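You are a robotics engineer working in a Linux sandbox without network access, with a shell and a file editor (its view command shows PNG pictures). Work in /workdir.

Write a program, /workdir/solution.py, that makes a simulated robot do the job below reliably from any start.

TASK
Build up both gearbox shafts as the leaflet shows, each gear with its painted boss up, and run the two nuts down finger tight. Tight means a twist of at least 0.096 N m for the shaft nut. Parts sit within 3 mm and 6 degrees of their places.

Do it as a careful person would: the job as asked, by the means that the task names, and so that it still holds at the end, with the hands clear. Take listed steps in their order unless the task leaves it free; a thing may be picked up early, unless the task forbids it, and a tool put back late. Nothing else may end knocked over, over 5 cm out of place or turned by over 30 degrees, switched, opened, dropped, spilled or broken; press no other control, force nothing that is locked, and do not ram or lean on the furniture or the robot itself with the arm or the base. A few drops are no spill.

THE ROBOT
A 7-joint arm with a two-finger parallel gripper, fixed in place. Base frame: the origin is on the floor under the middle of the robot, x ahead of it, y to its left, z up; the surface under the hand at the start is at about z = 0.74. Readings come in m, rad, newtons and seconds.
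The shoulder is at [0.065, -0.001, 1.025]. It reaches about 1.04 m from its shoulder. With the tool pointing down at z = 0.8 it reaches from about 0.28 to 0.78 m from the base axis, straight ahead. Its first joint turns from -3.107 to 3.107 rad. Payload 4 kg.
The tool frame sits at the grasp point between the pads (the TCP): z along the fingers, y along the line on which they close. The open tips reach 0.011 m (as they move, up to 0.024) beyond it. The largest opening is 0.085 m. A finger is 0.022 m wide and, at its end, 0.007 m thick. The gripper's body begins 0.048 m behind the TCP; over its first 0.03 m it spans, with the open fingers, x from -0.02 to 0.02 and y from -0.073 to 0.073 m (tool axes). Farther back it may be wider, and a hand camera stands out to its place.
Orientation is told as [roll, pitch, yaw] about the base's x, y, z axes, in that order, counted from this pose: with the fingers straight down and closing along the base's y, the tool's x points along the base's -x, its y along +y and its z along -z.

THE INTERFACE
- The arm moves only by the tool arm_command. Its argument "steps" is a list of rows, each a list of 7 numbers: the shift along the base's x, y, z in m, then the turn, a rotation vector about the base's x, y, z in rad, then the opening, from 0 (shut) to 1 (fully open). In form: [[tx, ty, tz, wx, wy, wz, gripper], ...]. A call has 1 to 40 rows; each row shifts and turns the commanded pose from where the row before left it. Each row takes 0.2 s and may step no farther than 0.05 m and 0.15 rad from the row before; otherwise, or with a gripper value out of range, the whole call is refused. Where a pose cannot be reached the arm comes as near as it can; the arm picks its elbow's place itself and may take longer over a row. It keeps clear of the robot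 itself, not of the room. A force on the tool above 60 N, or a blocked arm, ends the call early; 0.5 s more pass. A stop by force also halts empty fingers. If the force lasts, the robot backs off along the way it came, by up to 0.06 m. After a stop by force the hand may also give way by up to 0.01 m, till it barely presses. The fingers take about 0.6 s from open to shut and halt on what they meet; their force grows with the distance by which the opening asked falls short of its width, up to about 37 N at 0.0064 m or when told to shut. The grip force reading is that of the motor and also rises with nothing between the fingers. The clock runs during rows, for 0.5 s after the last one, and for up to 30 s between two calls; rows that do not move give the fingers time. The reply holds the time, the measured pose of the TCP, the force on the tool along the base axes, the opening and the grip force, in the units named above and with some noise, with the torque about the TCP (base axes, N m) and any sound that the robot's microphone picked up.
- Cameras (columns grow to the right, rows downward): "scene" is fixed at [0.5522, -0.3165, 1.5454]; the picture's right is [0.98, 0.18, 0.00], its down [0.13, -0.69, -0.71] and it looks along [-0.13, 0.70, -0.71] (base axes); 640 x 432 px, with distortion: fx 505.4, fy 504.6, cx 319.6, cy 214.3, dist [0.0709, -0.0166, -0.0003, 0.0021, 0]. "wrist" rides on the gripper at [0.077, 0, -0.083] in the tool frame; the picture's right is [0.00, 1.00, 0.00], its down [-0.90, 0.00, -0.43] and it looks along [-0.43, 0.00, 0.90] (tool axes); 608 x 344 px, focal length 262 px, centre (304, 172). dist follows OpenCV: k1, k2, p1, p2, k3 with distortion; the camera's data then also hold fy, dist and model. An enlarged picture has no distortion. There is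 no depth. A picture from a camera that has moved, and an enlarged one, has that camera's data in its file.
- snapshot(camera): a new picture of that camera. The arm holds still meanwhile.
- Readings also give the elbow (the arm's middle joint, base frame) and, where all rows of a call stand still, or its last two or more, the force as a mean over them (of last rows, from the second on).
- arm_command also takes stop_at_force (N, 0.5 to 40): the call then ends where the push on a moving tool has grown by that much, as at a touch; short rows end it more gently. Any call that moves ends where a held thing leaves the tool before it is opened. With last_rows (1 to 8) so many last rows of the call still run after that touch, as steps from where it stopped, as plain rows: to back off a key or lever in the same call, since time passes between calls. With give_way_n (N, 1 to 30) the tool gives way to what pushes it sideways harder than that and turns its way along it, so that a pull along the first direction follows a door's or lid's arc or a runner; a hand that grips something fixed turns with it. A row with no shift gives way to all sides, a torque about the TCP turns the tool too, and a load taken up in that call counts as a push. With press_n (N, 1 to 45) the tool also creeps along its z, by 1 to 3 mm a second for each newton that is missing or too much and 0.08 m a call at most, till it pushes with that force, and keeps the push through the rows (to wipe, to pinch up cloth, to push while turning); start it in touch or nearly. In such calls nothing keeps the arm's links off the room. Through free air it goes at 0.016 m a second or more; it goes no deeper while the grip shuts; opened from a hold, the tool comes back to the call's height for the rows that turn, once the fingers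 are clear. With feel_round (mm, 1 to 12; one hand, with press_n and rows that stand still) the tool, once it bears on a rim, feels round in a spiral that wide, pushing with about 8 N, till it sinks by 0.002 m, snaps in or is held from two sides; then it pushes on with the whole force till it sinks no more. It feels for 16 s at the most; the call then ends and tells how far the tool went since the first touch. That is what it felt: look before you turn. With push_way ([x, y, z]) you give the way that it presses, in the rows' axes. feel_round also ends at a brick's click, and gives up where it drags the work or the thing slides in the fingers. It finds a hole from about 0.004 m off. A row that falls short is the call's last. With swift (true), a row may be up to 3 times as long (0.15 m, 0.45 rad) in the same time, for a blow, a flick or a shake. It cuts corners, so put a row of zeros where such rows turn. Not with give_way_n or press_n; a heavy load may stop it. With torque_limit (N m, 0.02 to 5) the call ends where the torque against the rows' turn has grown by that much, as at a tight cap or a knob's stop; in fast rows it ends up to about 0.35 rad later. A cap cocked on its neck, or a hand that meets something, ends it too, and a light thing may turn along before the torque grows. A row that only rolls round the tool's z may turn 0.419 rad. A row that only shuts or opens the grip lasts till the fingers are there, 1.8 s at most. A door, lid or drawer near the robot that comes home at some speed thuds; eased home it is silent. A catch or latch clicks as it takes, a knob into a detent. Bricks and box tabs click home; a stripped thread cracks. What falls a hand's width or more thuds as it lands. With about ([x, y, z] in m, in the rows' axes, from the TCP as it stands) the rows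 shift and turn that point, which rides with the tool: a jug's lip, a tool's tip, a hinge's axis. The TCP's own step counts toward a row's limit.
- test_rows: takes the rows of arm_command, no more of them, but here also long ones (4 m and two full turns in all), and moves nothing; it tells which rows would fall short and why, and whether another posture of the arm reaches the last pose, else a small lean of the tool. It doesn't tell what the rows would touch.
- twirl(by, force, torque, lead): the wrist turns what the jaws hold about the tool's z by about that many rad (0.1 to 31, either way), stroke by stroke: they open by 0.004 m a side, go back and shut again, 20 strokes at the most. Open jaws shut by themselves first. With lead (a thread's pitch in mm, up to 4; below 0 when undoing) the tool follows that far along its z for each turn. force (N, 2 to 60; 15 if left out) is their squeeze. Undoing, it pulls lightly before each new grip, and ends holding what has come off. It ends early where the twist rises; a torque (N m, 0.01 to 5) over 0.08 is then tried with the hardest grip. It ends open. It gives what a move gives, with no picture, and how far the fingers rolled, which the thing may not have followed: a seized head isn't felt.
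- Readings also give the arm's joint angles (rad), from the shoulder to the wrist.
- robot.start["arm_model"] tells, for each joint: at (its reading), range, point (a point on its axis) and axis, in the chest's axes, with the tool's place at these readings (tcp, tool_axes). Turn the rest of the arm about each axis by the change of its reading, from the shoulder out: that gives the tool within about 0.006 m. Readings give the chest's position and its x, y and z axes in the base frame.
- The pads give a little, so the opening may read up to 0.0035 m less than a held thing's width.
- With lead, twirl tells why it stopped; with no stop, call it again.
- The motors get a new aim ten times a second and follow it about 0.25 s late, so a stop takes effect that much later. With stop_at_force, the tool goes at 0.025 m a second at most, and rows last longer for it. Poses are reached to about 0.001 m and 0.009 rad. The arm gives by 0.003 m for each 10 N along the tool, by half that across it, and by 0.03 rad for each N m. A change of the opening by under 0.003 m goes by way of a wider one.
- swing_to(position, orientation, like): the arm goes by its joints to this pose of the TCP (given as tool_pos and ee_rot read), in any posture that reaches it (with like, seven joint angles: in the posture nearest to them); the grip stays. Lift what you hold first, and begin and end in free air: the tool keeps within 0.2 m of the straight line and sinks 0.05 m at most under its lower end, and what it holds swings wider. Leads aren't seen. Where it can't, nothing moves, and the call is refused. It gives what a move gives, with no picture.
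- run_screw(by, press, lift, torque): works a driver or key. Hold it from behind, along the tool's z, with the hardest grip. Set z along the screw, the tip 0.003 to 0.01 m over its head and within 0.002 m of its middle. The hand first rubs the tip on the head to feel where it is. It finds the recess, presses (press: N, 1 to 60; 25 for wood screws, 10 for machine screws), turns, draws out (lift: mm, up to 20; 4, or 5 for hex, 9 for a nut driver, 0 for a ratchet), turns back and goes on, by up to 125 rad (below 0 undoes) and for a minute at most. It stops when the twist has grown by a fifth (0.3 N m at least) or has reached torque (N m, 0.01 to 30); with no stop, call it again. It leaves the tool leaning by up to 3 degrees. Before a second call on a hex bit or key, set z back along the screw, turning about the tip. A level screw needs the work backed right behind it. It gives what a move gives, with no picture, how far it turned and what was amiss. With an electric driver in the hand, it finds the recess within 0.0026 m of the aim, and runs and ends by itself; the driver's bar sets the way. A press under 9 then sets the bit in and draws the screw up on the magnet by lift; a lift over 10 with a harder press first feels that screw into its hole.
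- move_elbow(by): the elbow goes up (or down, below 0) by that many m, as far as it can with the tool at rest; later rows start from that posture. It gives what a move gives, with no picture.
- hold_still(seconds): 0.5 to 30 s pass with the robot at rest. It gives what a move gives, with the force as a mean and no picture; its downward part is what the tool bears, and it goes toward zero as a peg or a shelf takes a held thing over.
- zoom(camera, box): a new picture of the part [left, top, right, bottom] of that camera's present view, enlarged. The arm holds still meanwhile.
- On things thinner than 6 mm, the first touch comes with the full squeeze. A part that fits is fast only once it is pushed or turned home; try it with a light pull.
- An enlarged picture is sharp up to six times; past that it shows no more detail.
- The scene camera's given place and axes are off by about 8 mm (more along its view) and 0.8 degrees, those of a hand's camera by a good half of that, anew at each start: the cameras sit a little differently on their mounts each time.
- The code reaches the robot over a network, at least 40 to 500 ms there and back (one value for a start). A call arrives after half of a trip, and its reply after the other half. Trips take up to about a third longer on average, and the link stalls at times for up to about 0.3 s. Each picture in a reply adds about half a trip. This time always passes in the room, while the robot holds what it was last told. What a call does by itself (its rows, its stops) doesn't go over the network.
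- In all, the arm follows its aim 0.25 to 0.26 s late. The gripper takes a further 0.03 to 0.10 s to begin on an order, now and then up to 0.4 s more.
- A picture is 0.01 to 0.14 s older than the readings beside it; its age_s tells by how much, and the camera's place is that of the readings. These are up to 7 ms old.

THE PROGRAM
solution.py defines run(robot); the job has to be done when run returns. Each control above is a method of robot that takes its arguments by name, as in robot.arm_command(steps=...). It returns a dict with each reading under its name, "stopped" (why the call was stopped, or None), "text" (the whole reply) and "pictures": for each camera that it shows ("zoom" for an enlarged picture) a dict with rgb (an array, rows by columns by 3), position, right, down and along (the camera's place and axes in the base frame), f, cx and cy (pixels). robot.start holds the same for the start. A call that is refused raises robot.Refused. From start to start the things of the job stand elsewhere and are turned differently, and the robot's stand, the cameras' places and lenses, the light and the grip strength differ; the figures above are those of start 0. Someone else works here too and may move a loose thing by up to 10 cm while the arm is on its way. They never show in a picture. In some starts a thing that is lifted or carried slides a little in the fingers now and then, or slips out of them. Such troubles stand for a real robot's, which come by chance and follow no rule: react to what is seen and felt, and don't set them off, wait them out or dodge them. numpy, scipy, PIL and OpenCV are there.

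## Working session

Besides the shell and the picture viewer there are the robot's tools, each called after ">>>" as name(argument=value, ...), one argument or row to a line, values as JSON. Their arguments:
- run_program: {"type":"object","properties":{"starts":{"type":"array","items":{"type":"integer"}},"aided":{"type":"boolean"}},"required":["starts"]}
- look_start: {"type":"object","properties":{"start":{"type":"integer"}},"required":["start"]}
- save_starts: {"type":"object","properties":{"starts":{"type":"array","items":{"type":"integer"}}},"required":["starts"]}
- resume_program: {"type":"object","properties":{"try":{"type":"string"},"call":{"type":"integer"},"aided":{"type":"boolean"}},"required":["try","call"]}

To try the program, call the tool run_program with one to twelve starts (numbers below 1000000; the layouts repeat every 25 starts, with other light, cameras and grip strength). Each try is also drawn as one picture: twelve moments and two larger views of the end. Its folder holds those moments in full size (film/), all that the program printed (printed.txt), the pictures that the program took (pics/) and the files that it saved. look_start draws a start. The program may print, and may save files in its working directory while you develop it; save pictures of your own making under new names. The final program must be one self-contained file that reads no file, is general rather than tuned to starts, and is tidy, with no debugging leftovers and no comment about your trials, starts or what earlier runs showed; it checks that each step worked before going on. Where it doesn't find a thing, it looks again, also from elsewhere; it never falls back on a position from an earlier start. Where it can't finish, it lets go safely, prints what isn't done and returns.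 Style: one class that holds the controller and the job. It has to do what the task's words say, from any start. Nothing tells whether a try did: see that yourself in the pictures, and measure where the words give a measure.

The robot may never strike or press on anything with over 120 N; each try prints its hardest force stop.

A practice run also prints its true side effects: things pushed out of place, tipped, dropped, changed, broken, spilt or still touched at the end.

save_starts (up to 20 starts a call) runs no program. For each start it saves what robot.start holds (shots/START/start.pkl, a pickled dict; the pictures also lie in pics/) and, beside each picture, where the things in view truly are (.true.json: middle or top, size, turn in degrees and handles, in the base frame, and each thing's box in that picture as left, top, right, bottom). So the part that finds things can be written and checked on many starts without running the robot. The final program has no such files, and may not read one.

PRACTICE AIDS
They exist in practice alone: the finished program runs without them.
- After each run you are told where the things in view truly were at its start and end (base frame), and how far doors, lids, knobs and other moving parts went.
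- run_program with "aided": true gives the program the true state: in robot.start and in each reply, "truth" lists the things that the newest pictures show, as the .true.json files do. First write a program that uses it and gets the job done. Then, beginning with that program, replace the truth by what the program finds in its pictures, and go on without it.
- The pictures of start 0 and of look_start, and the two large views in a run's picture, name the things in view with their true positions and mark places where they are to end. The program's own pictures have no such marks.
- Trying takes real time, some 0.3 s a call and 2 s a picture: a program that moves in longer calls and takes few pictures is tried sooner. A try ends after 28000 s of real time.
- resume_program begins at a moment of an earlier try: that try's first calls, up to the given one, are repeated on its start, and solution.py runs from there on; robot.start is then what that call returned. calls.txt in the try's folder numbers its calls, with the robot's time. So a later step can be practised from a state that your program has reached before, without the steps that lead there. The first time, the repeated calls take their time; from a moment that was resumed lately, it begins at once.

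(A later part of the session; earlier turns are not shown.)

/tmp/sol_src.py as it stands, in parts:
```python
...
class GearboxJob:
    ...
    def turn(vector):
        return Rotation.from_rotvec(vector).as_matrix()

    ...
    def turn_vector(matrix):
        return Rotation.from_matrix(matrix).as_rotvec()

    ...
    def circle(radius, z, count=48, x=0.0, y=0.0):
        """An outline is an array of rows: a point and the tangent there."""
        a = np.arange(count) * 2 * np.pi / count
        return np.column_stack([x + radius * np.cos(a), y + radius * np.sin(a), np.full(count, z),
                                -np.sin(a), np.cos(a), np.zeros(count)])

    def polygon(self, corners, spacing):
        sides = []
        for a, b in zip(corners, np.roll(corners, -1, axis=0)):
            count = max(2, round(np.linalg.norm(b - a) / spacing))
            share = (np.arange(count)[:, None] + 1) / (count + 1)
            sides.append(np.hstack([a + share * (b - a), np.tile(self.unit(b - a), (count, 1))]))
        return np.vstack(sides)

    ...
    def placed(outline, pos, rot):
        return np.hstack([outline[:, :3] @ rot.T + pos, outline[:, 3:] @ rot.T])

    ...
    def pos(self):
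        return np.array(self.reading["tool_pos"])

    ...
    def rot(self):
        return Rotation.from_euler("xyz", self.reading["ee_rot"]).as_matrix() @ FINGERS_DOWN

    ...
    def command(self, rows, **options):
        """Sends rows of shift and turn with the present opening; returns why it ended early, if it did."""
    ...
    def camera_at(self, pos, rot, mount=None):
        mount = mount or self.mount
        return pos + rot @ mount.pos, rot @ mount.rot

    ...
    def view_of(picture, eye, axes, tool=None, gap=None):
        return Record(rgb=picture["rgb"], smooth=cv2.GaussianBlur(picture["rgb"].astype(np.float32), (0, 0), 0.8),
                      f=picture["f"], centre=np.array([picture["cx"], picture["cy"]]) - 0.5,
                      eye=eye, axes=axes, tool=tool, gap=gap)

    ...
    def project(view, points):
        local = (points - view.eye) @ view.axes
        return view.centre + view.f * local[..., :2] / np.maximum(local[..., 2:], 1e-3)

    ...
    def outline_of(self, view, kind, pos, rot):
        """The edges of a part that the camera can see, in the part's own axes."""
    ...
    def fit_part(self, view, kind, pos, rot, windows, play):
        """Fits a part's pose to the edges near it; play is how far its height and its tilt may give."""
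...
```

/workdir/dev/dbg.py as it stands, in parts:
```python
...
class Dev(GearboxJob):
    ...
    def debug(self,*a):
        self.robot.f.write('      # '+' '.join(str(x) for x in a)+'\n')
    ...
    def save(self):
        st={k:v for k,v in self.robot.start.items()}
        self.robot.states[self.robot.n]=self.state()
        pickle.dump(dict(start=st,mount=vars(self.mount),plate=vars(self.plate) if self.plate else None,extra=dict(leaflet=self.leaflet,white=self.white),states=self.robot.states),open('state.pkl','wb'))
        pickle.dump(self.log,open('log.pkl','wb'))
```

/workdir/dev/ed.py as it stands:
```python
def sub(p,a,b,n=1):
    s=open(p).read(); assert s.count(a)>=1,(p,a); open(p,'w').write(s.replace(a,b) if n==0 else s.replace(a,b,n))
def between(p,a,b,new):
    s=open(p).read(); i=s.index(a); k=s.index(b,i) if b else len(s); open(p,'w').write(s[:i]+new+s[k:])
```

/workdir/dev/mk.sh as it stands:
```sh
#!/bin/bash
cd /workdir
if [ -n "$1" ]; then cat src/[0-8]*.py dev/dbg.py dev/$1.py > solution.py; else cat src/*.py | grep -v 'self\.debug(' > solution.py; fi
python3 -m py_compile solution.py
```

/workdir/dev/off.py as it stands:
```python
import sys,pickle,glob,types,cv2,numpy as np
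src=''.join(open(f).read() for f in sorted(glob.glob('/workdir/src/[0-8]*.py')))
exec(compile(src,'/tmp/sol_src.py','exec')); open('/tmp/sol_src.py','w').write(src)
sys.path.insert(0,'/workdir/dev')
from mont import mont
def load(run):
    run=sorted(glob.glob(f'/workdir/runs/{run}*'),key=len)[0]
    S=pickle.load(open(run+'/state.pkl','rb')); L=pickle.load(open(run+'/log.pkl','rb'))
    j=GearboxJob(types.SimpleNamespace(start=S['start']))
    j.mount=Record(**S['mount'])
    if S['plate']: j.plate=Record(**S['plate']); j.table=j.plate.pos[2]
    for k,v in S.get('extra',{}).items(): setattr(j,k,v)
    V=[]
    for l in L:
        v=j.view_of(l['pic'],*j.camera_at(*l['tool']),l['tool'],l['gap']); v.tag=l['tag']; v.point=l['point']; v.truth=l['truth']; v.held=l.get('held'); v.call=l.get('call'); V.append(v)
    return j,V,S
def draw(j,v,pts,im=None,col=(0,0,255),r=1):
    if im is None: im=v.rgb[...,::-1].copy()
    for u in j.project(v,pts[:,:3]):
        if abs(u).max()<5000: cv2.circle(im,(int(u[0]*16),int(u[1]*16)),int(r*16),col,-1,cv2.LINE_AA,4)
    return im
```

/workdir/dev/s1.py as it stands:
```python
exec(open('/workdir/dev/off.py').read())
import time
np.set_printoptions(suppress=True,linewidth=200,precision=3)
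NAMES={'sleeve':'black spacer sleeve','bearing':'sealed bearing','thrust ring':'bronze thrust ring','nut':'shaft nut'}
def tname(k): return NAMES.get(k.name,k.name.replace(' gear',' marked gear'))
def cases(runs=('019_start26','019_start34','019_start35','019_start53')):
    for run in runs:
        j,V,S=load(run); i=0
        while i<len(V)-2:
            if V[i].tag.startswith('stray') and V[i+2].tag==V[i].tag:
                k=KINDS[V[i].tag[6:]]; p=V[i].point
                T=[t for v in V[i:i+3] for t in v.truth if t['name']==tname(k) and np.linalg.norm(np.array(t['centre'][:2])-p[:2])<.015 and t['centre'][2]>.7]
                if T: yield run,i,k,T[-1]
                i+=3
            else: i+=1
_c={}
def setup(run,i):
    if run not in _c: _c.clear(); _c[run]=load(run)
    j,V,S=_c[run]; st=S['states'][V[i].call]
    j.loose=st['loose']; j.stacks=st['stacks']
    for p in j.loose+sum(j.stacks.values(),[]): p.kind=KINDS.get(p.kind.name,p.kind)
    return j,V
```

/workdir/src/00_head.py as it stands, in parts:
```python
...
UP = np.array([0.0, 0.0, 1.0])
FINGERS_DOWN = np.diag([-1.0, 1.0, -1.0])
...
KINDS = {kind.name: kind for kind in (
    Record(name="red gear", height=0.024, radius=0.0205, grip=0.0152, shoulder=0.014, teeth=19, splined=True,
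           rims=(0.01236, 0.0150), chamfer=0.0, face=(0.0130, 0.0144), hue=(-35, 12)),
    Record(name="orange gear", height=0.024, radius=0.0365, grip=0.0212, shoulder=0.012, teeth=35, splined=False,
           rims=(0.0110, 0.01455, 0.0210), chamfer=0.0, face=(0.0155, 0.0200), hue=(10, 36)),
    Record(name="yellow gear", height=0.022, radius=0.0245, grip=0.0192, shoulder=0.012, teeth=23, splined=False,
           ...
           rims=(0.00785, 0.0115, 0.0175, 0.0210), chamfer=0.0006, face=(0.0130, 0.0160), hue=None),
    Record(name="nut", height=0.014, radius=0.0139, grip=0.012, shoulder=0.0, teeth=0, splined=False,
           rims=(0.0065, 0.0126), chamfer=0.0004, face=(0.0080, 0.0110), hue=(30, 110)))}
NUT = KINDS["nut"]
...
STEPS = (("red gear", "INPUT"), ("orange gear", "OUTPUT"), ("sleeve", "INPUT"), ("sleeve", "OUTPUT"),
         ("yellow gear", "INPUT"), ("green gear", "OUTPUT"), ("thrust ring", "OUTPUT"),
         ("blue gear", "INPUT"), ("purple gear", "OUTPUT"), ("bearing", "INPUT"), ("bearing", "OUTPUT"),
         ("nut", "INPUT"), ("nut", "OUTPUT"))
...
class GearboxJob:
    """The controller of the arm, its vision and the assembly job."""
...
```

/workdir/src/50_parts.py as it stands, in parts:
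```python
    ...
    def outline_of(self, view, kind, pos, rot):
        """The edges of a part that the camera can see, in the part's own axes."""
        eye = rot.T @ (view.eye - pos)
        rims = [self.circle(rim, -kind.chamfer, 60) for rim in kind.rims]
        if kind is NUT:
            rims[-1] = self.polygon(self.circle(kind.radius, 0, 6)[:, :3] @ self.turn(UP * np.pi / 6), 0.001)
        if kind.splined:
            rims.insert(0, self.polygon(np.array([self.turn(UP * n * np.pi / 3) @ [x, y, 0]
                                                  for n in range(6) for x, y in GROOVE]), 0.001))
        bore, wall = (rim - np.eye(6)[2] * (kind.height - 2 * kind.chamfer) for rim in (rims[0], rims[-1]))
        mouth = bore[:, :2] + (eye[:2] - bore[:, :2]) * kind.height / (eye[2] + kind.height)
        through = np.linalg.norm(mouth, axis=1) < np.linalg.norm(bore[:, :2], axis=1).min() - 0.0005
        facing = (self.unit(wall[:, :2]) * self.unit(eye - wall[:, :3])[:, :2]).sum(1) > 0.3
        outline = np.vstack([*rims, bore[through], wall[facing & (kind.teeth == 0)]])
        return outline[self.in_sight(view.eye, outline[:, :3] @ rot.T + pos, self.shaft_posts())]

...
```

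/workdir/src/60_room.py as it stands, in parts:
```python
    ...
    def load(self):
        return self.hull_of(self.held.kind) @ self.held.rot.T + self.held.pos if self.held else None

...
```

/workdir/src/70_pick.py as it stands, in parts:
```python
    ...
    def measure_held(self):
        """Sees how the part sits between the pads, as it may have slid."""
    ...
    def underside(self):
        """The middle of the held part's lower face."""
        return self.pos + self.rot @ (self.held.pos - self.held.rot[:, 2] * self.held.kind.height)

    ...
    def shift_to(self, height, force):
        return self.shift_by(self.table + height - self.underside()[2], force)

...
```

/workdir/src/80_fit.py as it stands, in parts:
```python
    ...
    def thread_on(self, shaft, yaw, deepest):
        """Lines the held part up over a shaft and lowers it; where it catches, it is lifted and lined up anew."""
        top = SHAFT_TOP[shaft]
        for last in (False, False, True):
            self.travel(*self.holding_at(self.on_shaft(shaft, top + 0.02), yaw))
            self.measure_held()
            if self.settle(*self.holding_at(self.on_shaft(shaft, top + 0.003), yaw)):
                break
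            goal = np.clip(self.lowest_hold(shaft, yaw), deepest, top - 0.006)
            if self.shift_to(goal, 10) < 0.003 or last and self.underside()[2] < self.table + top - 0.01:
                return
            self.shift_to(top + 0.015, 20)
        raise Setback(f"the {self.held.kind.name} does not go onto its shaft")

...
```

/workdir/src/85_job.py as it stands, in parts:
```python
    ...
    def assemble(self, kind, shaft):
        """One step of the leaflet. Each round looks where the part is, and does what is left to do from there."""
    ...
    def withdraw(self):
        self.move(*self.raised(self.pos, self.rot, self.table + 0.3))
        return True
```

View /workdir/dev/m.png

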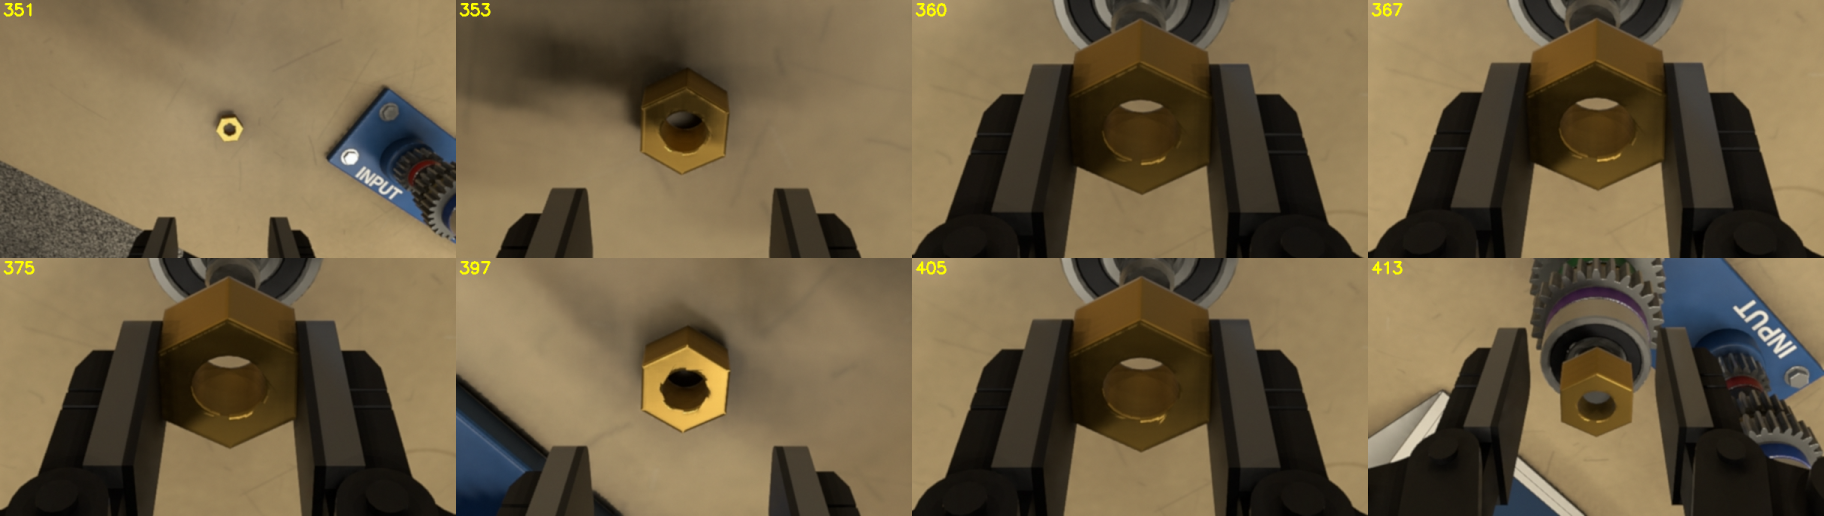

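```bash
cd /workdir && cp solution.py /tmp/clean_v1.py && cp -r src /tmp/src_v3 && dev/mk.sh full
```

```text
(no output)
```

>>> run_program(
  starts=[81,82],
  aided=true,
)

```text
start 81: the program ran to its end; ended at 898 s after 378 calls; force stops 0; side effects: none; picture: runs/027_start81/film.png
truly, at the start (base frame, m): red marked gear middle [0.114, 0.583, 0.752], turned 112.0 degrees; black spacer sleeve middle [0.215, 0.322, 0.748], turned 163.0 degrees; yellow marked gear middle [0.407, 0.554, 0.751], turned 167.0 degrees; blue marked gear middle [0.29, 0.371, 0.751], turned -146.0 degrees; sealed bearing middle [0.412, 0.175, 0.746], turned -48.0 degrees; orange marked gear middle [0.526, 0.032, 0.752], turned -99.0 degrees; black spacer sleeve middle [0.578, 0.388, 0.748], turned 175.0 degrees; green marked gear middle [0.601, 0.21, 0.752], turned 124.0 degrees; bronze thrust ring middle [0.823, 0.307, 0.745], turned -107.0 degrees; purple marked gear middle [0.37, 0.294, 0.751], turned 70.0 degrees; sealed bearing middle [0.714, 0.396, 0.746], turned 3.0 degrees; shaft nut middle [0.176, 0.523, 0.747], turned -157.0 degrees; shaft nut middle [0.273, 0.289, 0.747], turned -108.0 degrees
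truly, at the end (base frame, m): red marked gear middle [0.346, 0.453, 0.788], turned 75.0 degrees; black spacer sleeve middle [0.347, 0.452, 0.808], turned 151.0 degrees; yellow marked gear middle [0.347, 0.452, 0.827], turned 151.0 degrees; blue marked gear middle [0.346, 0.452, 0.849], turned -166.0 degrees; sealed bearing middle [0.347, 0.453, 0.866], turned -32.0 degrees; orange marked gear middle [0.44, 0.359, 0.788], turned -60.0 degrees; green marked gear middle [0.44, 0.359, 0.828], turned 134.0 degrees; bronze thrust ring middle [0.44, 0.359, 0.845], turned -92.0 degrees; purple marked gear middle [0.44, 0.359, 0.861], turned 134.0 degrees; sealed bearing middle [0.44, 0.359, 0.878], turned 18.0 degrees; shaft nut middle [0.44, 0.359, 0.893], turned -40.0 degrees; shaft nut middle [0.347, 0.452, 0.881], turned 34.0 degrees; leaflet middle [0.495, 0.723, 0.873], turned -51.0 degrees
Setback: the blue gear is no longer where it was
Both shafts are built up and both nuts are finger tight.
clock 897.5 calls 378

start 82: the program ran to its end; ended at 898 s after 357 calls; force stops 0; side effects: none; picture: runs/027_start82/film.png
truly, at the start (base frame, m): red marked gear middle [0.709, 0.202, 0.752], turned -143.0 degrees; black spacer sleeve middle [0.714, 0.093, 0.748], turned -164.0 degrees; yellow marked gear middle [0.625, 0.242, 0.751], turned 167.0 degrees; blue marked gear middle [0.544, 0.429, 0.751], turned 144.0 degrees; sealed bearing middle [0.451, 0.219, 0.746], turned 78.0 degrees; orange marked gear middle [0.757, 0.013, 0.752], turned 69.0 degrees; black spacer sleeve middle [0.513, -0.128, 0.748], turned -90.0 degrees; green marked gear middle [0.496, -0.23, 0.752], turned 57.0 degrees; bronze thrust ring middle [0.688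, -0.256, 0.745], turned -26.0 degrees; purple marked gear middle [0.725, -0.375, 0.751], turned 73.0 degrees; sealed bearing middle [0.834, -0.076, 0.746], turned 107.0 degrees; shaft nut middle [0.464, 0.134, 0.747], turned -129.0 degrees; shaft nut middle [0.676, -0.173, 0.747], turned -28.0 degrees
truly, at the end (base frame, m): red marked gear middle [0.615, 0.125, 0.788], turned -150.0 degrees; black spacer sleeve middle [0.615, 0.125, 0.808], turned -165.0 degrees; yellow marked gear middle [0.616, 0.125, 0.827], turned 136.0 degrees; blue marked gear middle [0.615, 0.125, 0.849], turned 91.0 degrees; sealed bearing middle [0.615, 0.125, 0.866], turned 47.0 degrees; orange marked gear middle [0.615, -0.007, 0.788], turned 75.0 degrees; green marked gear middle [0.615, -0.007, 0.828], turned 89.0 degrees; bronze thrust ring middle [0.615, -0.007, 0.845], turned -27.0 degrees; purple marked gear middle [0.615, -0.007, 0.861], turned 89.0 degrees; sealed bearing middle [0.615, -0.007, 0.878], turned 107.0 degrees; shaft nut middle [0.615, 0.125, 0.881], turned -11.0 degrees; shaft nut middle [0.615, -0.007, 0.893], turned 97.0 degrees
Both shafts are built up and both nuts are finger tight.
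clock 897.8 calls 357
```

```bash
cd /workdir && grep -h -B3 "# started" runs/0{16,17,18,25,27}_*/trace.txt | grep "# shift" | cut -c8-100 | head -40; grep -A6 "held nut" runs/027_start81/trace.txt | tail -7 | cut -c1-260; cat > solution.py <<'E'
import numpy as np
def show(r): print({k:r.get(k) for k in ('tool_pos','ee_rot','wrist_force','wrist_torque','finger_gap','joint angles','stopped')})
def run(robot):
    show(robot.start)
    r=robot.hold_still(seconds=1); show(r)
    g=0.014/0.085
    r=robot.arm_command(steps=[[0,0,-0.003,0,0,0,g]]*3,stop_at_force=10,give_way_n=2); show(r)
    r=robot.hold_still(seconds=1); show(r)
    z=robot.zoom(camera='wrist',box=[214,160,394,262]); print([t for t in z['truth'] if 'nut' in t['name'] or 'bear' in t['name']])
E
```

```text
 shift 0.144 [-66.4  -0.3 144.6] [-0.4, -1.2, -0.1] stopped in row 3: the force on the tool c
 shift 0.156 [ 65.4  -0.2 156.8] [0.4, -1.2, -0.2] stopped in row 3: the force on the tool ch
 shift 0.144 [-66.1   0.  147.5] [0.3, 0.5, 0.3] stopped in row 3: the force on the tool chan
 shift 0.144 [-66.3  -0.2 144.7] [-0.4, -0.1, 0.8] stopped in row 3: the force on the tool ch
 shift 0.156 [ 66.    0.2 156.8] [-0.5, 0.3, -0.4] stopped in row 3: the force on the tool ch
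 shift 0.144 [-65.9   0.3 144.2] [-0.9, 0.3, 0.3] None
 shift 0.156 [ 65.6  -0.  156.7] [-1.0, 0.9, 0.7] stopped in row 3: the force on the tool cha
 shift 0.144 [-66.3  -0.2 144.5] [1.6, -0.1, -0.2] None
 shift 0.156 [ 65.6   0.  156.6] [-0.2, 0.6, 0.0] stopped in row 3: the force on the tool cha
 shift 0.144 [-66.4  -0.4 144.9] [0.5, 0.7, 0.5] stopped in row 3: the force on the tool chan
 shift 0.156 [ 65.6  -0.3 156.5] [1.6, 0.8, 0.3] None
 shift -0.0093 0.0005 [-66.4  -0.4 144.5] [-2.7, -0.3, 1.1] False
 shift -0.0086 0.0004 [ 65.3  -0.3 156.4] [1.6, 0.9, 1.3] False
 shift -0.0085 0.0006 [-66.3   0.1 144.6] [-0.2, 0.6, -0.7] False
 shift -0.0089 0.0002 [ 66.2   0.1 156.2] [0.5, 0.5, 0.2] False
 shift -0.0095 0.0012 [-66.6   0.  145.2] [0.0, 0.9, 2.1] False
 shift -0.009 0.0004 [ 65.9  -0.1 156.4] [0.2, -0.2, 0.5] False
 shift -0.0092 0.0009 [-66.7  -0.1 144.9] [-3.5, -1.2, 2.9] False
 shift -0.0087 0.0005 [ 65.6  -0.1 156.5] [-2.1, -0.5, 0.5] False
 shift -0.0092 0.0001 [-66.    0.1 144.1] [2.1, 0.1, 0.9] False
 shift -0.0095 0.0003 [ 65.8  -0.  156.3] [0.1, 1.3, 0.3] False
 shift -0.0089 0.0008 [-66.4  -0.2 144.8] [-1.3, -0.3, 2.4] False
 shift -0.0095 0.0004 [ 65.9  -0.2 156.4] [-1.9, -0.7, 3.1] False
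 shift -0.0089 0.0008 [-66.4  -0.7 144.8] [-2.1, -1.5, 0.8] False
 shift -0.0096 0.0014 [ 65.1  -0.4 157.4] [-1.2, -1.2, 2.2] False
 shift -0.0086 0.001 [-66.6  -0.6 145. ] [-1.8, 1.5, 2.0] False
 shift -0.0086 0.0014 [ 65.2  -0.4 157.4] [-1.7, 1.8, 2.2] False
      # held nut 0.56 0.96 [-0.2 -0.   0.3] [-0.  -0.4 -0.6]
334 t=693.7 [nut O] arm_command {'rows': 2, 'sum': [-0.4, 0.05, -16.7, 0.0, 0.01, -0.01], 'g': np.float64(0.014)} -> [0.4399, 0.3591, 0.9307] [-0.005, -0.035, -0.185] F[-0.3, -0.1, -0.4] T[0.01, -0.02, -0.01] g0.0239 21.7 
335 t=694.9 [nut O] arm_command {'stop_at_force': 10, 'give_way_n': 2, 'rows': 3, 'sum': [0.0, 0.0, -9.55, 0.0, 0.0, 0.0], 'g': np.float64(0.014)} -> [0.4394, 0.3593, 0.9225] [-0.007, -0.035, -0.185] F[-1.2, -1.2, 2.2] T[-0.04, 0.08, 0.0] g0.0239 21.9 
      # shift -0.0096 0.0014 [ 65.1  -0.4 157.4] [-1.2, -1.2, 2.2] False
336 t=702.1 [nut O] arm_command {'press_n': 5, 'torque_limit': 0.15, 'about': [-0.0005625799617657856, -7.852975986305522e-05, -0.02532277432899044], 'rows': 30, 'sum': [0.0, 0.0, 0.0, 0.0, 0.0, -4.5], 'g': np.float64(0.014)} -> [0.4398, 0.3589, 0.9212] [-0.00
      # started [ 66.6  -0.2 156.1] [0.7, -0.7, 4.2] None
337 t=702.9 [nut O] arm_command {'stop_at_force': 10, 'give_way_n': 2, 'rows': 1, 'sum': [0.0, 0.0, 1.0, 0.0, 0.0, 0.0], 'g': np.float64(0.014)} -> [0.4398, 0.3589, 0.9212] [-0.009, -0.031, 1.601] F[-0.3, -2.1, 3.3] T[-0.04, 0.02, 0.02] g0.0239 22.3 
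```

>>> resume_program(
  try="026_start81",
  call=322,
  aided=true,
)

```text
start 81: the program ran to its end; ended at 688 s after 4 calls; force stops 0; side effects: gs nut0 is still touched; picture: runs/028_start81/film.png
truly, at the start (base frame, m): red marked gear middle [0.114, 0.583, 0.752], turned 112.0 degrees; black spacer sleeve middle [0.215, 0.322, 0.748], turned 163.0 degrees; yellow marked gear middle [0.407, 0.554, 0.751], turned 167.0 degrees; blue marked gear middle [0.29, 0.371, 0.751], turned -146.0 degrees; sealed bearing middle [0.412, 0.175, 0.746], turned -48.0 degrees; orange marked gear middle [0.526, 0.032, 0.752], turned -99.0 degrees; black spacer sleeve middle [0.578, 0.388, 0.748], turned 175.0 degrees; green marked gear middle [0.601, 0.21, 0.752], turned 124.0 degrees; bronze thrust ring middle [0.823, 0.307, 0.745], turned -107.0 degrees; purple marked gear middle [0.37, 0.294, 0.751], turned 70.0 degrees; sealed bearing middle [0.714, 0.396, 0.746], turned 3.0 degrees; shaft nut middle [0.176, 0.523, 0.747], turned -157.0 degrees; shaft nut middle [0.273, 0.289, 0.747], turned -108.0 degrees
truly, at the end (base frame, m): red marked gear middle [0.347, 0.453, 0.788], turned 75.0 degrees; yellow marked gear middle [0.347, 0.453, 0.827], turned 151.0 degrees; blue marked gear middle [0.347, 0.452, 0.849], turned -166.0 degrees; sealed bearing middle [0.347, 0.453, 0.866], turned -32.0 degrees; orange marked gear middle [0.44, 0.359, 0.788], turned -60.0 degrees; green marked gear middle [0.44, 0.359, 0.828], turned 134.0 degrees; purple marked gear middle [0.44, 0.359, 0.861], turned 134.0 degrees; sealed bearing middle [0.44, 0.359, 0.878], turned 17.0 degrees; shaft nut middle [0.441, 0.359, 0.908], turned -40.0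 degrees; shaft nut middle [0.347, 0.452, 0.881], turned 34.0 degrees; leaflet middle [0.495, 0.723, 0.873], turned -51.0 degrees
{'tool_pos': [0.442, 0.3582, 0.9315], 'ee_rot': [0.011, -0.026, -0.188], 'wrist_force': [-0.2, 0.6, 0.0], 'wrist_torque': [-0.02, 0.0, -0.02], 'finger_gap': 0.024, 'joint angles': [0.374, 0.689, -0.689, 1.41, 0.475, 1.183, 1.831], 'stopped': None}
{'tool_pos': [0.442, 0.3583, 0.9314], 'ee_rot': [0.011, -0.026, -0.187], 'wrist_force': [0.0, 0.9, -0.2], 'wrist_torque': [-0.01, -0.04, 0.0], 'finger_gap': 0.024, 'joint angles': [0.374, 0.689, -0.689, 1.41, 0.475, 1.183, 1.831], 'stopped': None}
{'tool_pos': [0.4417, 0.3586, 0.9303], 'ee_rot': [0.012, -0.03, -0.187], 'wrist_force': [-1.3, -1.3, -1.0], 'wrist_torque': [-0.02, 0.0, -0.01], 'finger_gap': 0.024, 'joint angles': [0.375, 0.689, -0.689, 1.417, 0.476, 1.176, 1.829], 'stopped': "stopped in row 3: the force on the tool changed by as much as was asked; the commanded pose now lies on the row's line, as far along as the tool got"}
{'tool_pos': [0.4418, 0.3587, 0.9304], 'ee_rot': [0.012, -0.03, -0.187], 'wrist_force': [-0.5, 0.3, 0.2], 'wrist_torque': [-0.01, -0.01, -0.02], 'finger_gap': 0.024, 'joint angles': [0.375, 0.689, -0.689, 1.417, 0.476, 1.176, 1.829], 'stopped': None}
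[{'name': 'sealed bearing', 'centre': [0.347, 0.453, 0.866], 'size': [0.042, 0.042, 0.013], 'yaw': -32.0, 'tilt': 0, 'foot_top_z': [0.86, 0.873]}, {'name': 'sealed bearing', 'centre': [0.44, 0.359, 0.878], 'size': [0.042, 0.042, 0.013], 'yaw': 17.0, 'tilt': 0, 'foot_top_z': [0.872, 0.885]}, {'name': 'shaft nut', 'centre': [0.441, 0.359, 0.908], 'size': [0.024, 0.028, 0.014], 'yaw': -40.0, 'tilt': 2, 'foot_top_z': [0.9, 0.916]}, {'name': 'shaft nut', 'centre': [0.347, 0.452, 0.881], 'size': [0.024, 0.028, 0.014], 'yaw': 34.0, 'tilt': 0, 'foot_top_z': [0.874, 0.888]}]
```

```bash
cd /workdir && grep -h "# held nut" runs/0{16,17,18,20,25,27}_*/trace.txt | cut -c17-100 | head -50 | paste - - ; grep -B9 "held nut" runs/027_start81/trace.txt | tail -10 | cut -c1-220
```

```text
 0.59 0.97 [ 1.6 -0.1 -1.6] [-0.4  1.2 -0.8]	 0.57 0.98 [ 1.2 -0.1 -0.6] [ 0.2  1.5 -0.1]
 0.58 0.99 [ 0.9 -0.  -1.8] [0.2 1.6 0.5]	 0.57 0.97 [ 0.7  0.  -0.4] [0.2 1.4 1. ]
 0.57 0.96 [ 1.4  0.  -2.3] [0.  1.3 0. ]	 0.57 0.98 [ 0.7  0.1 -1.6] [0.6 1.9 0.1]
 0.6 0.97 [ 0.7 -0.  -1.3] [-0.1  1.3 -0. ]	 0.58 0.99 [ 0.9  0.1 -1.9] [-0.2  1.3  0.1]
 0.59 0.98 [ 1.3 -0.1 -1.5] [0.  1.1 0.3]	 0.59 0.99 [ 1.2 -0.1 -1.4] [-0.1  0.9  0.2]
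 0.52 0.95 [ 1.5  0.  -2.1] [-0.1  1.3 -0.1]	 0.55 0.99 [ 0.7  0.2 -1.7] [0.7 1.5 0.6]
 0.58 0.97 [ 1.4 -0.1 -1.7] [-0.1  1.5  0.4]	 0.59 0.98 [ 0.6  0.1 -1.7] [0.2 1.9 2.1]
 0.62 0.99 [ 0.4  0.1 -1.9] [-0.1  1.5 -1.6]	 0.64 1.0 [ 0.5  0.3 -1. ] [1.  1.5 0.6]
 0.57 0.98 [ 1.5  0.1 -0. ] [0.1 1.7 0.2]	 0.6 0.99 [-0.1  0.   0.1] [0.  0.3 0.1]
 0.57 0.97 [ 0.6 -0.  -1.5] [-0.   1.2 -0.9]	 0.58 0.98 [ 1.4 -0.  -2.1] [-0.6  1.3 -0. ]
 0.58 0.98 [ 0.9  0.  -1.7] [-0.   1.1  0.1]	 0.57 0.99 [ 1.4 -0.1 -1.6] [-0.2  1.5  0.3]
 0.61 0.98 [ 1.1 -0.1 -1.5] [-0.2  1.1  0.6]	 0.58 1.0 [ 1.9 -0.1 -2.5] [-0.4  2.2  0.2]
 0.57 1.0 [ 0.4 -0.  -1.5] [0.7 1.7 1.3]	 0.59 0.98 [ 1.1 -0.2 -1.1] [-0.   1.   0.6]
 0.62 0.98 [ 0.3 -0.  -1.3] [0.7 1.5 0.2]	 0.6 0.99 [ 1.2 -0.  -2.1] [0.1 1.3 0.6]
 0.55 0.98 [ 0.7 -0.1 -1.6] [ 0.2  0.9 -0.6]	 0.55 0.96 [ 0.9 -0.1 -2.1] [-0.1  1.5 -0.1]
 0.56 0.98 [ 1.9 -0.  -3. ] [-0.   2.3  0.4]	 0.56 0.96 [-0.2 -0.   0.3] [-0.  -0.4 -0.6]
 0.58 0.98 [ 1.4 -0.1 -2.3] [0.1 1.4 0.5]	 0.57 0.99 [ 1.4  0.1 -2.5] [0.5 2.  1.3]
      # held nut 0.56 0.98 [ 1.9 -0.  -3. ] [-0.   2.3  0.4]
328 t=687.5 [nut O] arm_command {'rows': 2, 'sum': [1.16, -0.38, -19.91, -0.01, -0.04, 0.01], 'g': np.float64(0.014)} -> [0.4421, 0.3591, 0.9306] [-0.005, -0.035, -0.178] F[-0.3, 0.6, -0.8] T[0.02, -0.01, -0.03] g0.0239 
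329 t=688.5 [nut O] arm_command {'rows': 2, 'sum': [-0.53, -0.1, -0.27, -0.0, -0.0, 0.0], 'g': np.float64(0.014)} -> [0.4409, 0.3594, 0.9303] [-0.005, -0.035, -0.178] F[0.7, 0.3, -0.6] T[0.0, 0.03, 0.01] g0.0239 21.9 
330 t=689.8 [nut O] arm_command {'stop_at_force': 10, 'give_way_n': 2, 'rows': 3, 'sum': [0.0, 0.0, -9.48, 0.0, 0.0, 0.0], 'g': np.float64(0.014)} -> [0.4411, 0.3595, 0.9284] [-0.005, -0.035, -0.178] F[0.0, -0.3, 1.4] T[
      # shift -0.0095 0.0076 [ 65.8   0.8 163.6] [0.0, -0.3, 1.4] True
331 t=691.2 [nut O] arm_command {'stop_at_force': 20, 'give_way_n': 2, 'rows': 4, 'sum': [0.0, 0.0, 13.42, 0.0, 0.0, 0.0], 'g': np.float64(0.014)} -> [0.4415, 0.3598, 0.9418] [-0.005, -0.035, -0.178] F[-0.1, 0.1, 0.2] T[
      # shift 0.0134 -0.0 [ 65.9   1.3 177. ] [-0.1, 0.1, 0.2] False
332 t=692.2 [nut O] arm_command {'rows': 2, 'sum': [-0.91, -0.98, 5.02, -0.0, -0.0, 0.0], 'g': np.float64(0.014)} -> [0.4413, 0.3589, 0.9469] [-0.005, -0.035, -0.178] F[0.3, 0.3, -0.3] T[-0.01, -0.03, 0.0] g0.0239 22.5 
333 t=None [nut O] zoom {'camera': 'wrist', 'box': [214, 188, 384, 284]} -> None None FNone TNone gNone None pic 79
      # held nut 0.56 0.96 [-0.2 -0.   0.3] [-0.  -0.4 -0.6]
```

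```bash
cd /workdir && cat > dev/s15.py <<'E'
exec(open('/workdir/dev/s1.py').read())
import glob
D=[]
for run in sorted(glob.glob('/workdir/runs/01[678]_*')+glob.glob('/workdir/runs/02[057]_*')):
    run=run.split('/')[-1]; j,V,S=load(run); last=None
    for i,v in enumerate(V):
        if v.held is None or not v.truth: last=None; continue
        if last is not None: continue
        last=i; k=KINDS[v.held.kind.name]; pos,rot=v.tool; c=pos+rot@(v.held.pos-v.held.rot[:,2]*k.height/2)
        T=[t for t in v.truth if t['name']==tname(k) and np.linalg.norm(t['centre']-c)<.012]
        if T: D.append(dict(run=run,i=i,kind=k.name,pic=dict(rgb=v.rgb,f=v.f,cx=v.centre[0]+.5,cy=v.centre[1]+.5),tool=v.tool,gap=v.gap,pos=v.held.pos,rot=v.held.rot,truth=T[0],mount=S['mount'],plate=S['plate']))
pickle.dump((D,S['start']),open('/tmp/held.pkl','wb')); print(len(D))
E
python3 dev/s15.py; cat > dev/s16.py <<'E'
exec(open('/workdir/dev/s1.py').read())
D,start=pickle.load(open('/tmp/held.pkl','rb'))
j=GearboxJob(types.SimpleNamespace(start=start)); j.debug=lambda *a:None
def one(d):
    j.mount=Record(**d['mount']); j.plate=Record(**d['plate']); j.table=j.plate.pos[2]
    v=j.view_of(d['pic'],*j.camera_at(*d['tool']),d['tool'],d['gap']); k=KINDS[d['kind']]
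    j.reading=dict(tool_pos=d['tool'][0],ee_rot=Rotation.from_matrix(d['tool'][1]@FINGERS_DOWN).as_euler('xyz'))
    j.held=Record(kind=k,pos=d['pos'].copy(),rot=d['rot'].copy()); j.look=lambda *a:v
    def err(): return j.rot.T@(j.pos+j.rot@(j.held.pos-j.held.rot[:,2]*k.height/2)-d['truth']['centre'])*1000
    e0=err(); r0=j.held.rot
    try: j.measure_held()
    except Setback: print('bad',d['run'],d['i'])
    return v,np.r_[e0,err(),np.degrees(j.turn_vector(j.held.rot@r0.T))[:2],d['truth']['tilt']]
def stats(names=KINDS):
  for name in names:
    E=np.array([one(d)[1] for d in D if d['kind']==name]); E[:,-1]=np.minimum(E[:,-1],180-E[:,-1])
    m=np.median(E,0); print(f'{name:12}',len(E),'prior',m[:3].round(2),'fit',m[3:6].round(2),'sd',E[:,3:6].std(0).round(2),'turn',m[6:8].round(2),'prior sd',E[:,:3].std(0).round(2),'true tilt',E[:,-1].mean().round(1),E[:,-1].max())
if __name__=='__main__' and len(sys.argv)>1: stats()
E
python3 dev/s16.py go
```

```text
225
red gear     17 prior [-0.31  0.03  0.11] fit [-0.08  0.08 -0.67] sd [0.39 0.29 0.3 ] turn [ 0.   -0.24] prior sd [0.4  0.32 0.37] true tilt 0.0 0.0
orange gear  18 prior [-0.63 -0.05  0.04] fit [-0.15 -0.02 -0.83] sd [0.39 0.29 0.34] turn [-0.03  0.52] prior sd [0.47 0.3  0.41] true tilt 0.0 0.0
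yellow gear  18 prior [-0.26  0.07  0.04] fit [-0.61  0.05 -0.31] sd [0.4  0.42 0.48] turn [-0.26  0.8 ] prior sd [0.52 0.44 0.44] true tilt 0.0 0.0
green gear   18 prior [-0.66  0.01 -0.13] fit [-0.12 -0.11 -0.74] sd [0.32 0.3  0.45] turn [0.04 0.01] prior sd [0.38 0.27 1.64] true tilt 0.1 1.0
blue gear    16 prior [-0.53  0.05  0.07] fit [-0.17  0.01 -0.55] sd [0.31 0.24 0.35] turn [ 0.05 -0.25] prior sd [0.33 0.22 0.5 ] true tilt 0.0 0.0
purple gear  17 prior [-0.35 -0.13  0.08] fit [-0.3  -0.17 -0.75] sd [0.31 0.31 0.47] turn [ 0.06 -0.22] prior sd [0.37 0.29 0.47] true tilt 0.0 0.0
sleeve       36 prior [-0.5   0.1   0.22] fit [-0.22  0.08 -0.62] sd [0.3  0.32 0.35] turn [ 0.01 -0.05] prior sd [0.28 0.32 0.32] true tilt 0.0 0.0
thrust ring  18 prior [-0.31  0.02  0.14] fit [-0.2  -0.   -0.56] sd [0.36 0.19 0.39] turn [-0.01 -0.08] prior sd [0.39 0.17 1.32] true tilt 0.1 1.0
bearing      35 prior [-0.36  0.02  0.  ] fit [-0.46 -0.05 -0.44] sd [0.35 0.28 0.4 ] turn [ 0.05 -0.4 ] prior sd [0.41 0.28 0.35] true tilt 0.0 1.0
nut          32 prior [-0.66 -0.1   0.37] fit [ 0.5  -0.13 -1.42] sd [0.48 0.33 0.51] turn [0.02 1.45] prior sd [0.54 0.29 0.67] true tilt 0.1 1.0
```

```bash
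cd /workdir && cat > dev/s17.py <<'E'
exec(open('/workdir/dev/s16.py').read())
ims=[]
for d in [d for d in D if d['kind']=='nut'][::11]:
    v,e=one(d); pos=j.pos+j.rot@(d['pos']+[.0003,0,-.0005]); rot=j.rot@d['rot']
    pos,rot,fit=j.fit_part(v,NUT,pos,rot,(.0006,.0004),(1e-5,1e-4))
    o=j.placed(j.outline_of(v,NUT,pos,rot),pos,rot)
    im=cv2.resize(np.uint8(np.clip((v.rgb[...,::-1]/255.)**.6*300,0,255)),None,fx=2.4,fy=2.4,interpolation=cv2.INTER_CUBIC)
    for u in j.project(v,o[:,:3]): cv2.circle(im,tuple(int(x) for x in ((u+.5)*2.4-.5)*16),20,(255,0,0),-1,cv2.LINE_AA,4)
    ims.append(im[30:660,440:1040])
cv2.imwrite('/workdir/dev/m.png',np.hstack(ims))
E
python3 dev/s17.py
```

```text
(no output)
```

View /workdir/dev/m.png

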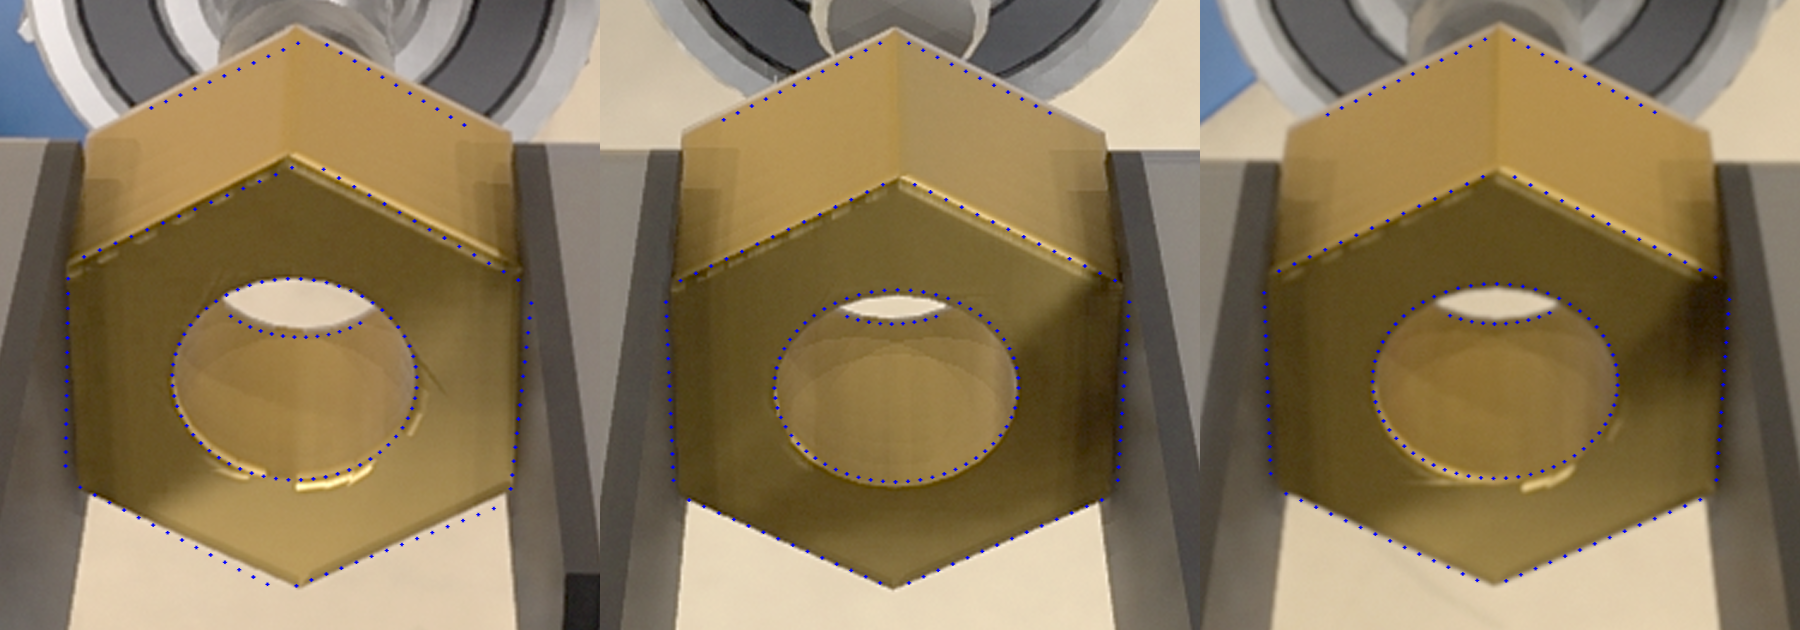

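```bash
cd /workdir && python3 - <<'E'
exec(open('dev/ed.py').read())
sub('src/50_parts.py','''            rims[-1] = self.polygon(self.circle(kind.radius, 0, 6)[:, :3] @ self.turn(UP * np.pi / 6), 0.001)''',
'''            corners = self.circle(kind.radius, -kind.chamfer, 6)[:, :3] @ self.turn(UP * np.pi / 6)
            rims[-1] = self.polygon(corners, 0.001)''')
E
cat > dev/s18.py <<'E'
exec(open('/workdir/dev/s16.py').read())
for ch,r,b in ((.0004,.0139,.0065),(.0003,.0139,.0065),(.0002,.0139,.0065),(.0003,.014,.0065),(.0003,.0139,.0066),(.0004,.014,.0066),(.0003,.014,.0066)):
    NUT.chamfer,NUT.radius,NUT.rims=ch,r,(b,.0126); print(ch,r,b,end=' '); stats(['nut'])
E
python3 dev/s18.py
```

```text
0.0004 0.0139 0.0065 nut          32 prior [-0.66 -0.1   0.37] fit [ 1.01 -0.1  -2.31] sd [0.46 0.32 0.51] turn [-0.18  1.85] prior sd [0.54 0.29 0.67] true tilt 0.1 1.0
0.0003 0.0139 0.0065 nut          32 prior [-0.66 -0.1   0.37] fit [ 0.73 -0.11 -1.83] sd [0.44 0.32 0.49] turn [-0.12  1.44] prior sd [0.54 0.29 0.67] true tilt 0.1 1.0
0.0002 0.0139 0.0065 nut          32 prior [-0.66 -0.1   0.37] fit [ 0.41 -0.11 -1.38] sd [0.43 0.32 0.48] turn [-0.12  1.08] prior sd [0.54 0.29 0.67] true tilt 0.1 1.0
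0.0003 0.014 0.0065 nut          32 prior [-0.66 -0.1   0.37] fit [ 0.27 -0.11 -1.29] sd [0.44 0.32 0.5 ] turn [-0.12  1.53] prior sd [0.54 0.29 0.67] true tilt 0.1 1.0
0.0003 0.0139 0.0066 nut          32 prior [-0.66 -0.1   0.37] fit [ 0.75 -0.1  -1.82] sd [0.43 0.33 0.49] turn [-0.07  1.7 ] prior sd [0.54 0.29 0.67] true tilt 0.1 1.0
0.0004 0.014 0.0066 nut          32 prior [-0.66 -0.1   0.37] fit [ 0.58 -0.06 -1.78] sd [0.48 0.33 0.53] turn [-0.17  2.12] prior sd [0.54 0.29 0.67] true tilt 0.1 1.0
0.0003 0.014 0.0066 nut          32 prior [-0.66 -0.1   0.37] fit [ 0.34 -0.07 -1.31] sd [0.44 0.33 0.49] turn [-0.09  1.77] prior sd [0.54 0.29 0.67] true tilt 0.1 1.0
```

```bash
cd /workdir && cat > dev/s18.py <<'E'
exec(open('/workdir/dev/s16.py').read())
for ch,r,b in ((0,.0139,.0065),(0,.0139,.0064),(0.0001,.0139,.0064),(0.0001,.014,.0064),(0,.01386,.0064),(0,.0139,.0063)):
    NUT.chamfer,NUT.radius,NUT.rims=ch,r,(b,.0126); print(ch,r,b,end=' '); stats(['nut'])
E
python3 dev/s18.py
```

```text
0 0.0139 0.0065 nut          32 prior [-0.66 -0.1   0.37] fit [-0.27 -0.12 -0.6 ] sd [0.4  0.32 0.49] turn [-0.11  0.36] prior sd [0.54 0.29 0.67] true tilt 0.1 1.0
0 0.0139 0.0064 nut          32 prior [-0.66 -0.1   0.37] fit [-0.2  -0.16 -0.62] sd [0.4  0.33 0.47] turn [-0.06  0.15] prior sd [0.54 0.29 0.67] true tilt 0.1 1.0
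0.0001 0.0139 0.0064 nut          32 prior [-0.66 -0.1   0.37] fit [ 0.1  -0.15 -1.02] sd [0.39 0.32 0.46] turn [-0.06  0.47] prior sd [0.54 0.29 0.67] true tilt 0.1 1.0
0.0001 0.014 0.0064 nut          32 prior [-0.66 -0.1   0.37] fit [-0.31 -0.15 -0.5 ] sd [0.4  0.33 0.46] turn [-0.07  0.59] prior sd [0.54 0.29 0.67] true tilt 0.1 1.0
0 0.01386 0.0064 nut          32 prior [-0.66 -0.1   0.37] fit [-0.07 -0.16 -0.81] sd [0.38 0.32 0.44] turn [-0.07  0.1 ] prior sd [0.54 0.29 0.67] true tilt 0.1 1.0
0 0.0139 0.0063 nut          32 prior [-0.66 -0.1   0.37] fit [-0.37 -0.16 -0.64] sd [0.46 0.35 0.54] turn [-0.09 -0.03] prior sd [0.54 0.29 0.67] true tilt 0.1 1.0
```

```bash
cd /workdir && python3 - <<'E'
exec(open('dev/ed.py').read())
sub('src/50_parts.py','''            corners = self.circle(kind.radius, -kind.chamfer, 6)[:, :3] @ self.turn(UP * np.pi / 6)
            rims[-1] = self.polygon(corners, 0.001)''','''            rims[-1] = self.polygon(self.circle(kind.radius, 0, 6)[:, :3] @ self.turn(UP * np.pi / 6), 0.001)''')
sub('src/00_head.py','radius=0.0139, grip=0.012','radius=0.01386, grip=0.012')
sub('src/00_head.py','rims=(0.0065, 0.0126), chamfer=0.0004','rims=(0.0064, 0.0126), chamfer=0.0')
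sub('src/80_fit.py','''        """Lines the held part up over a shaft and lowers it; where it catches, it is lifted and lined up anew."""''',
'''        """Lines the held part up over a shaft and lowers it. On the shaft's end it feels round for the way down;
        where it catches for good, it is lifted and lined up anew."""''')
sub('src/80_fit.py','''            if self.shift_to(goal, 10) < 0.003 or last and self.underside()[2] < self.table + top - 0.01:
''','''            short = self.shift_to(goal, 10)
            if self.underside()[2] > self.table + top - 0.002:
                self.command([np.zeros(6)] * 3, press_n=6, feel_round=3, push_way=[0.0, 0.0, -1.0])
                short = self.shift_to(goal, 10)
            if short < 0.003 or last and self.underside()[2] < self.table + top - 0.01:
''')
E
cat > dev/e18.py <<'E'
class Off(Dev):
    def measure_held(self):
        super().measure_held()
        a=np.random.uniform(0,6.3); d=.0024 if self.held.kind is NUT else .0037
        self.held.pos=self.held.pos+[d*np.cos(a),d*np.sin(a),0]; self.debug('offset',round(a,2))
def run(robot):
    RUN,CALL=open('/workdir/dev/resume.txt').read().split()
    j=Off(robot,RUN,int(CALL))
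    try:
        for name,shaft in STEPS[sum(map(len,j.stacks.values())):]: j.assemble(KINDS[name],shaft)
        j.withdraw()
    finally:
        print('clock',j.reading.get('clock'),'calls',j.robot.n); j.save()
E
dev/mk.sh e18; c=$(( $(grep -m1 "\[bearing I\]" runs/027_start81/trace.txt | cut -d' ' -f1) - 1 )); echo "027_start81 $c" | tee dev/resume.txt
```

```text
027_start81 219
```

>>> resume_program(
  try="027_start81",
  call=219,
  aided=true,
)

```text
start 81: the program ran to its end; ended at 895 s after 150 calls; force stops 0; side effects: none; picture: runs/029_start81/film.png
truly, at the start (base frame, m): red marked gear middle [0.114, 0.583, 0.752], turned 112.0 degrees; black spacer sleeve middle [0.215, 0.322, 0.748], turned 163.0 degrees; yellow marked gear middle [0.407, 0.554, 0.751], turned 167.0 degrees; blue marked gear middle [0.29, 0.371, 0.751], turned -146.0 degrees; sealed bearing middle [0.412, 0.175, 0.746], turned -48.0 degrees; orange marked gear middle [0.526, 0.032, 0.752], turned -99.0 degrees; black spacer sleeve middle [0.578, 0.388, 0.748], turned 175.0 degrees; green marked gear middle [0.601, 0.21, 0.752], turned 124.0 degrees; bronze thrust ring middle [0.823, 0.307, 0.745], turned -107.0 degrees; purple marked gear middle [0.37, 0.294, 0.751], turned 70.0 degrees; sealed bearing middle [0.714, 0.396, 0.746], turned 3.0 degrees; shaft nut middle [0.176, 0.523, 0.747], turned -157.0 degrees; shaft nut middle [0.273, 0.289, 0.747], turned -108.0 degrees
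truly, at the end (base frame, m): red marked gear middle [0.346, 0.453, 0.788], turned 75.0 degrees; black spacer sleeve middle [0.347, 0.452, 0.808], turned 151.0 degrees; yellow marked gear middle [0.347, 0.452, 0.827], turned 151.0 degrees; blue marked gear middle [0.346, 0.452, 0.849], turned -166.0 degrees; sealed bearing middle [0.346, 0.453, 0.866], turned -31.0 degrees; orange marked gear middle [0.44, 0.359, 0.788], turned -60.0 degrees; green marked gear middle [0.44, 0.359, 0.828], turned 134.0 degrees; bronze thrust ring middle [0.44, 0.359, 0.845], turned -92.0 degrees; purple marked gear middle [0.44, 0.359, 0.861], turned 134.0 degrees; sealed bearing middle [0.439, 0.359, 0.878], turned 17.0 degrees; shaft nut middle [0.44, 0.359, 0.893], turned -41.0 degrees; shaft nut middle [0.347, 0.452, 0.881], turned 34.0 degrees; leaflet middle [0.495, 0.723, 0.873], turned -51.0 degrees
clock 894.5 calls 369
```

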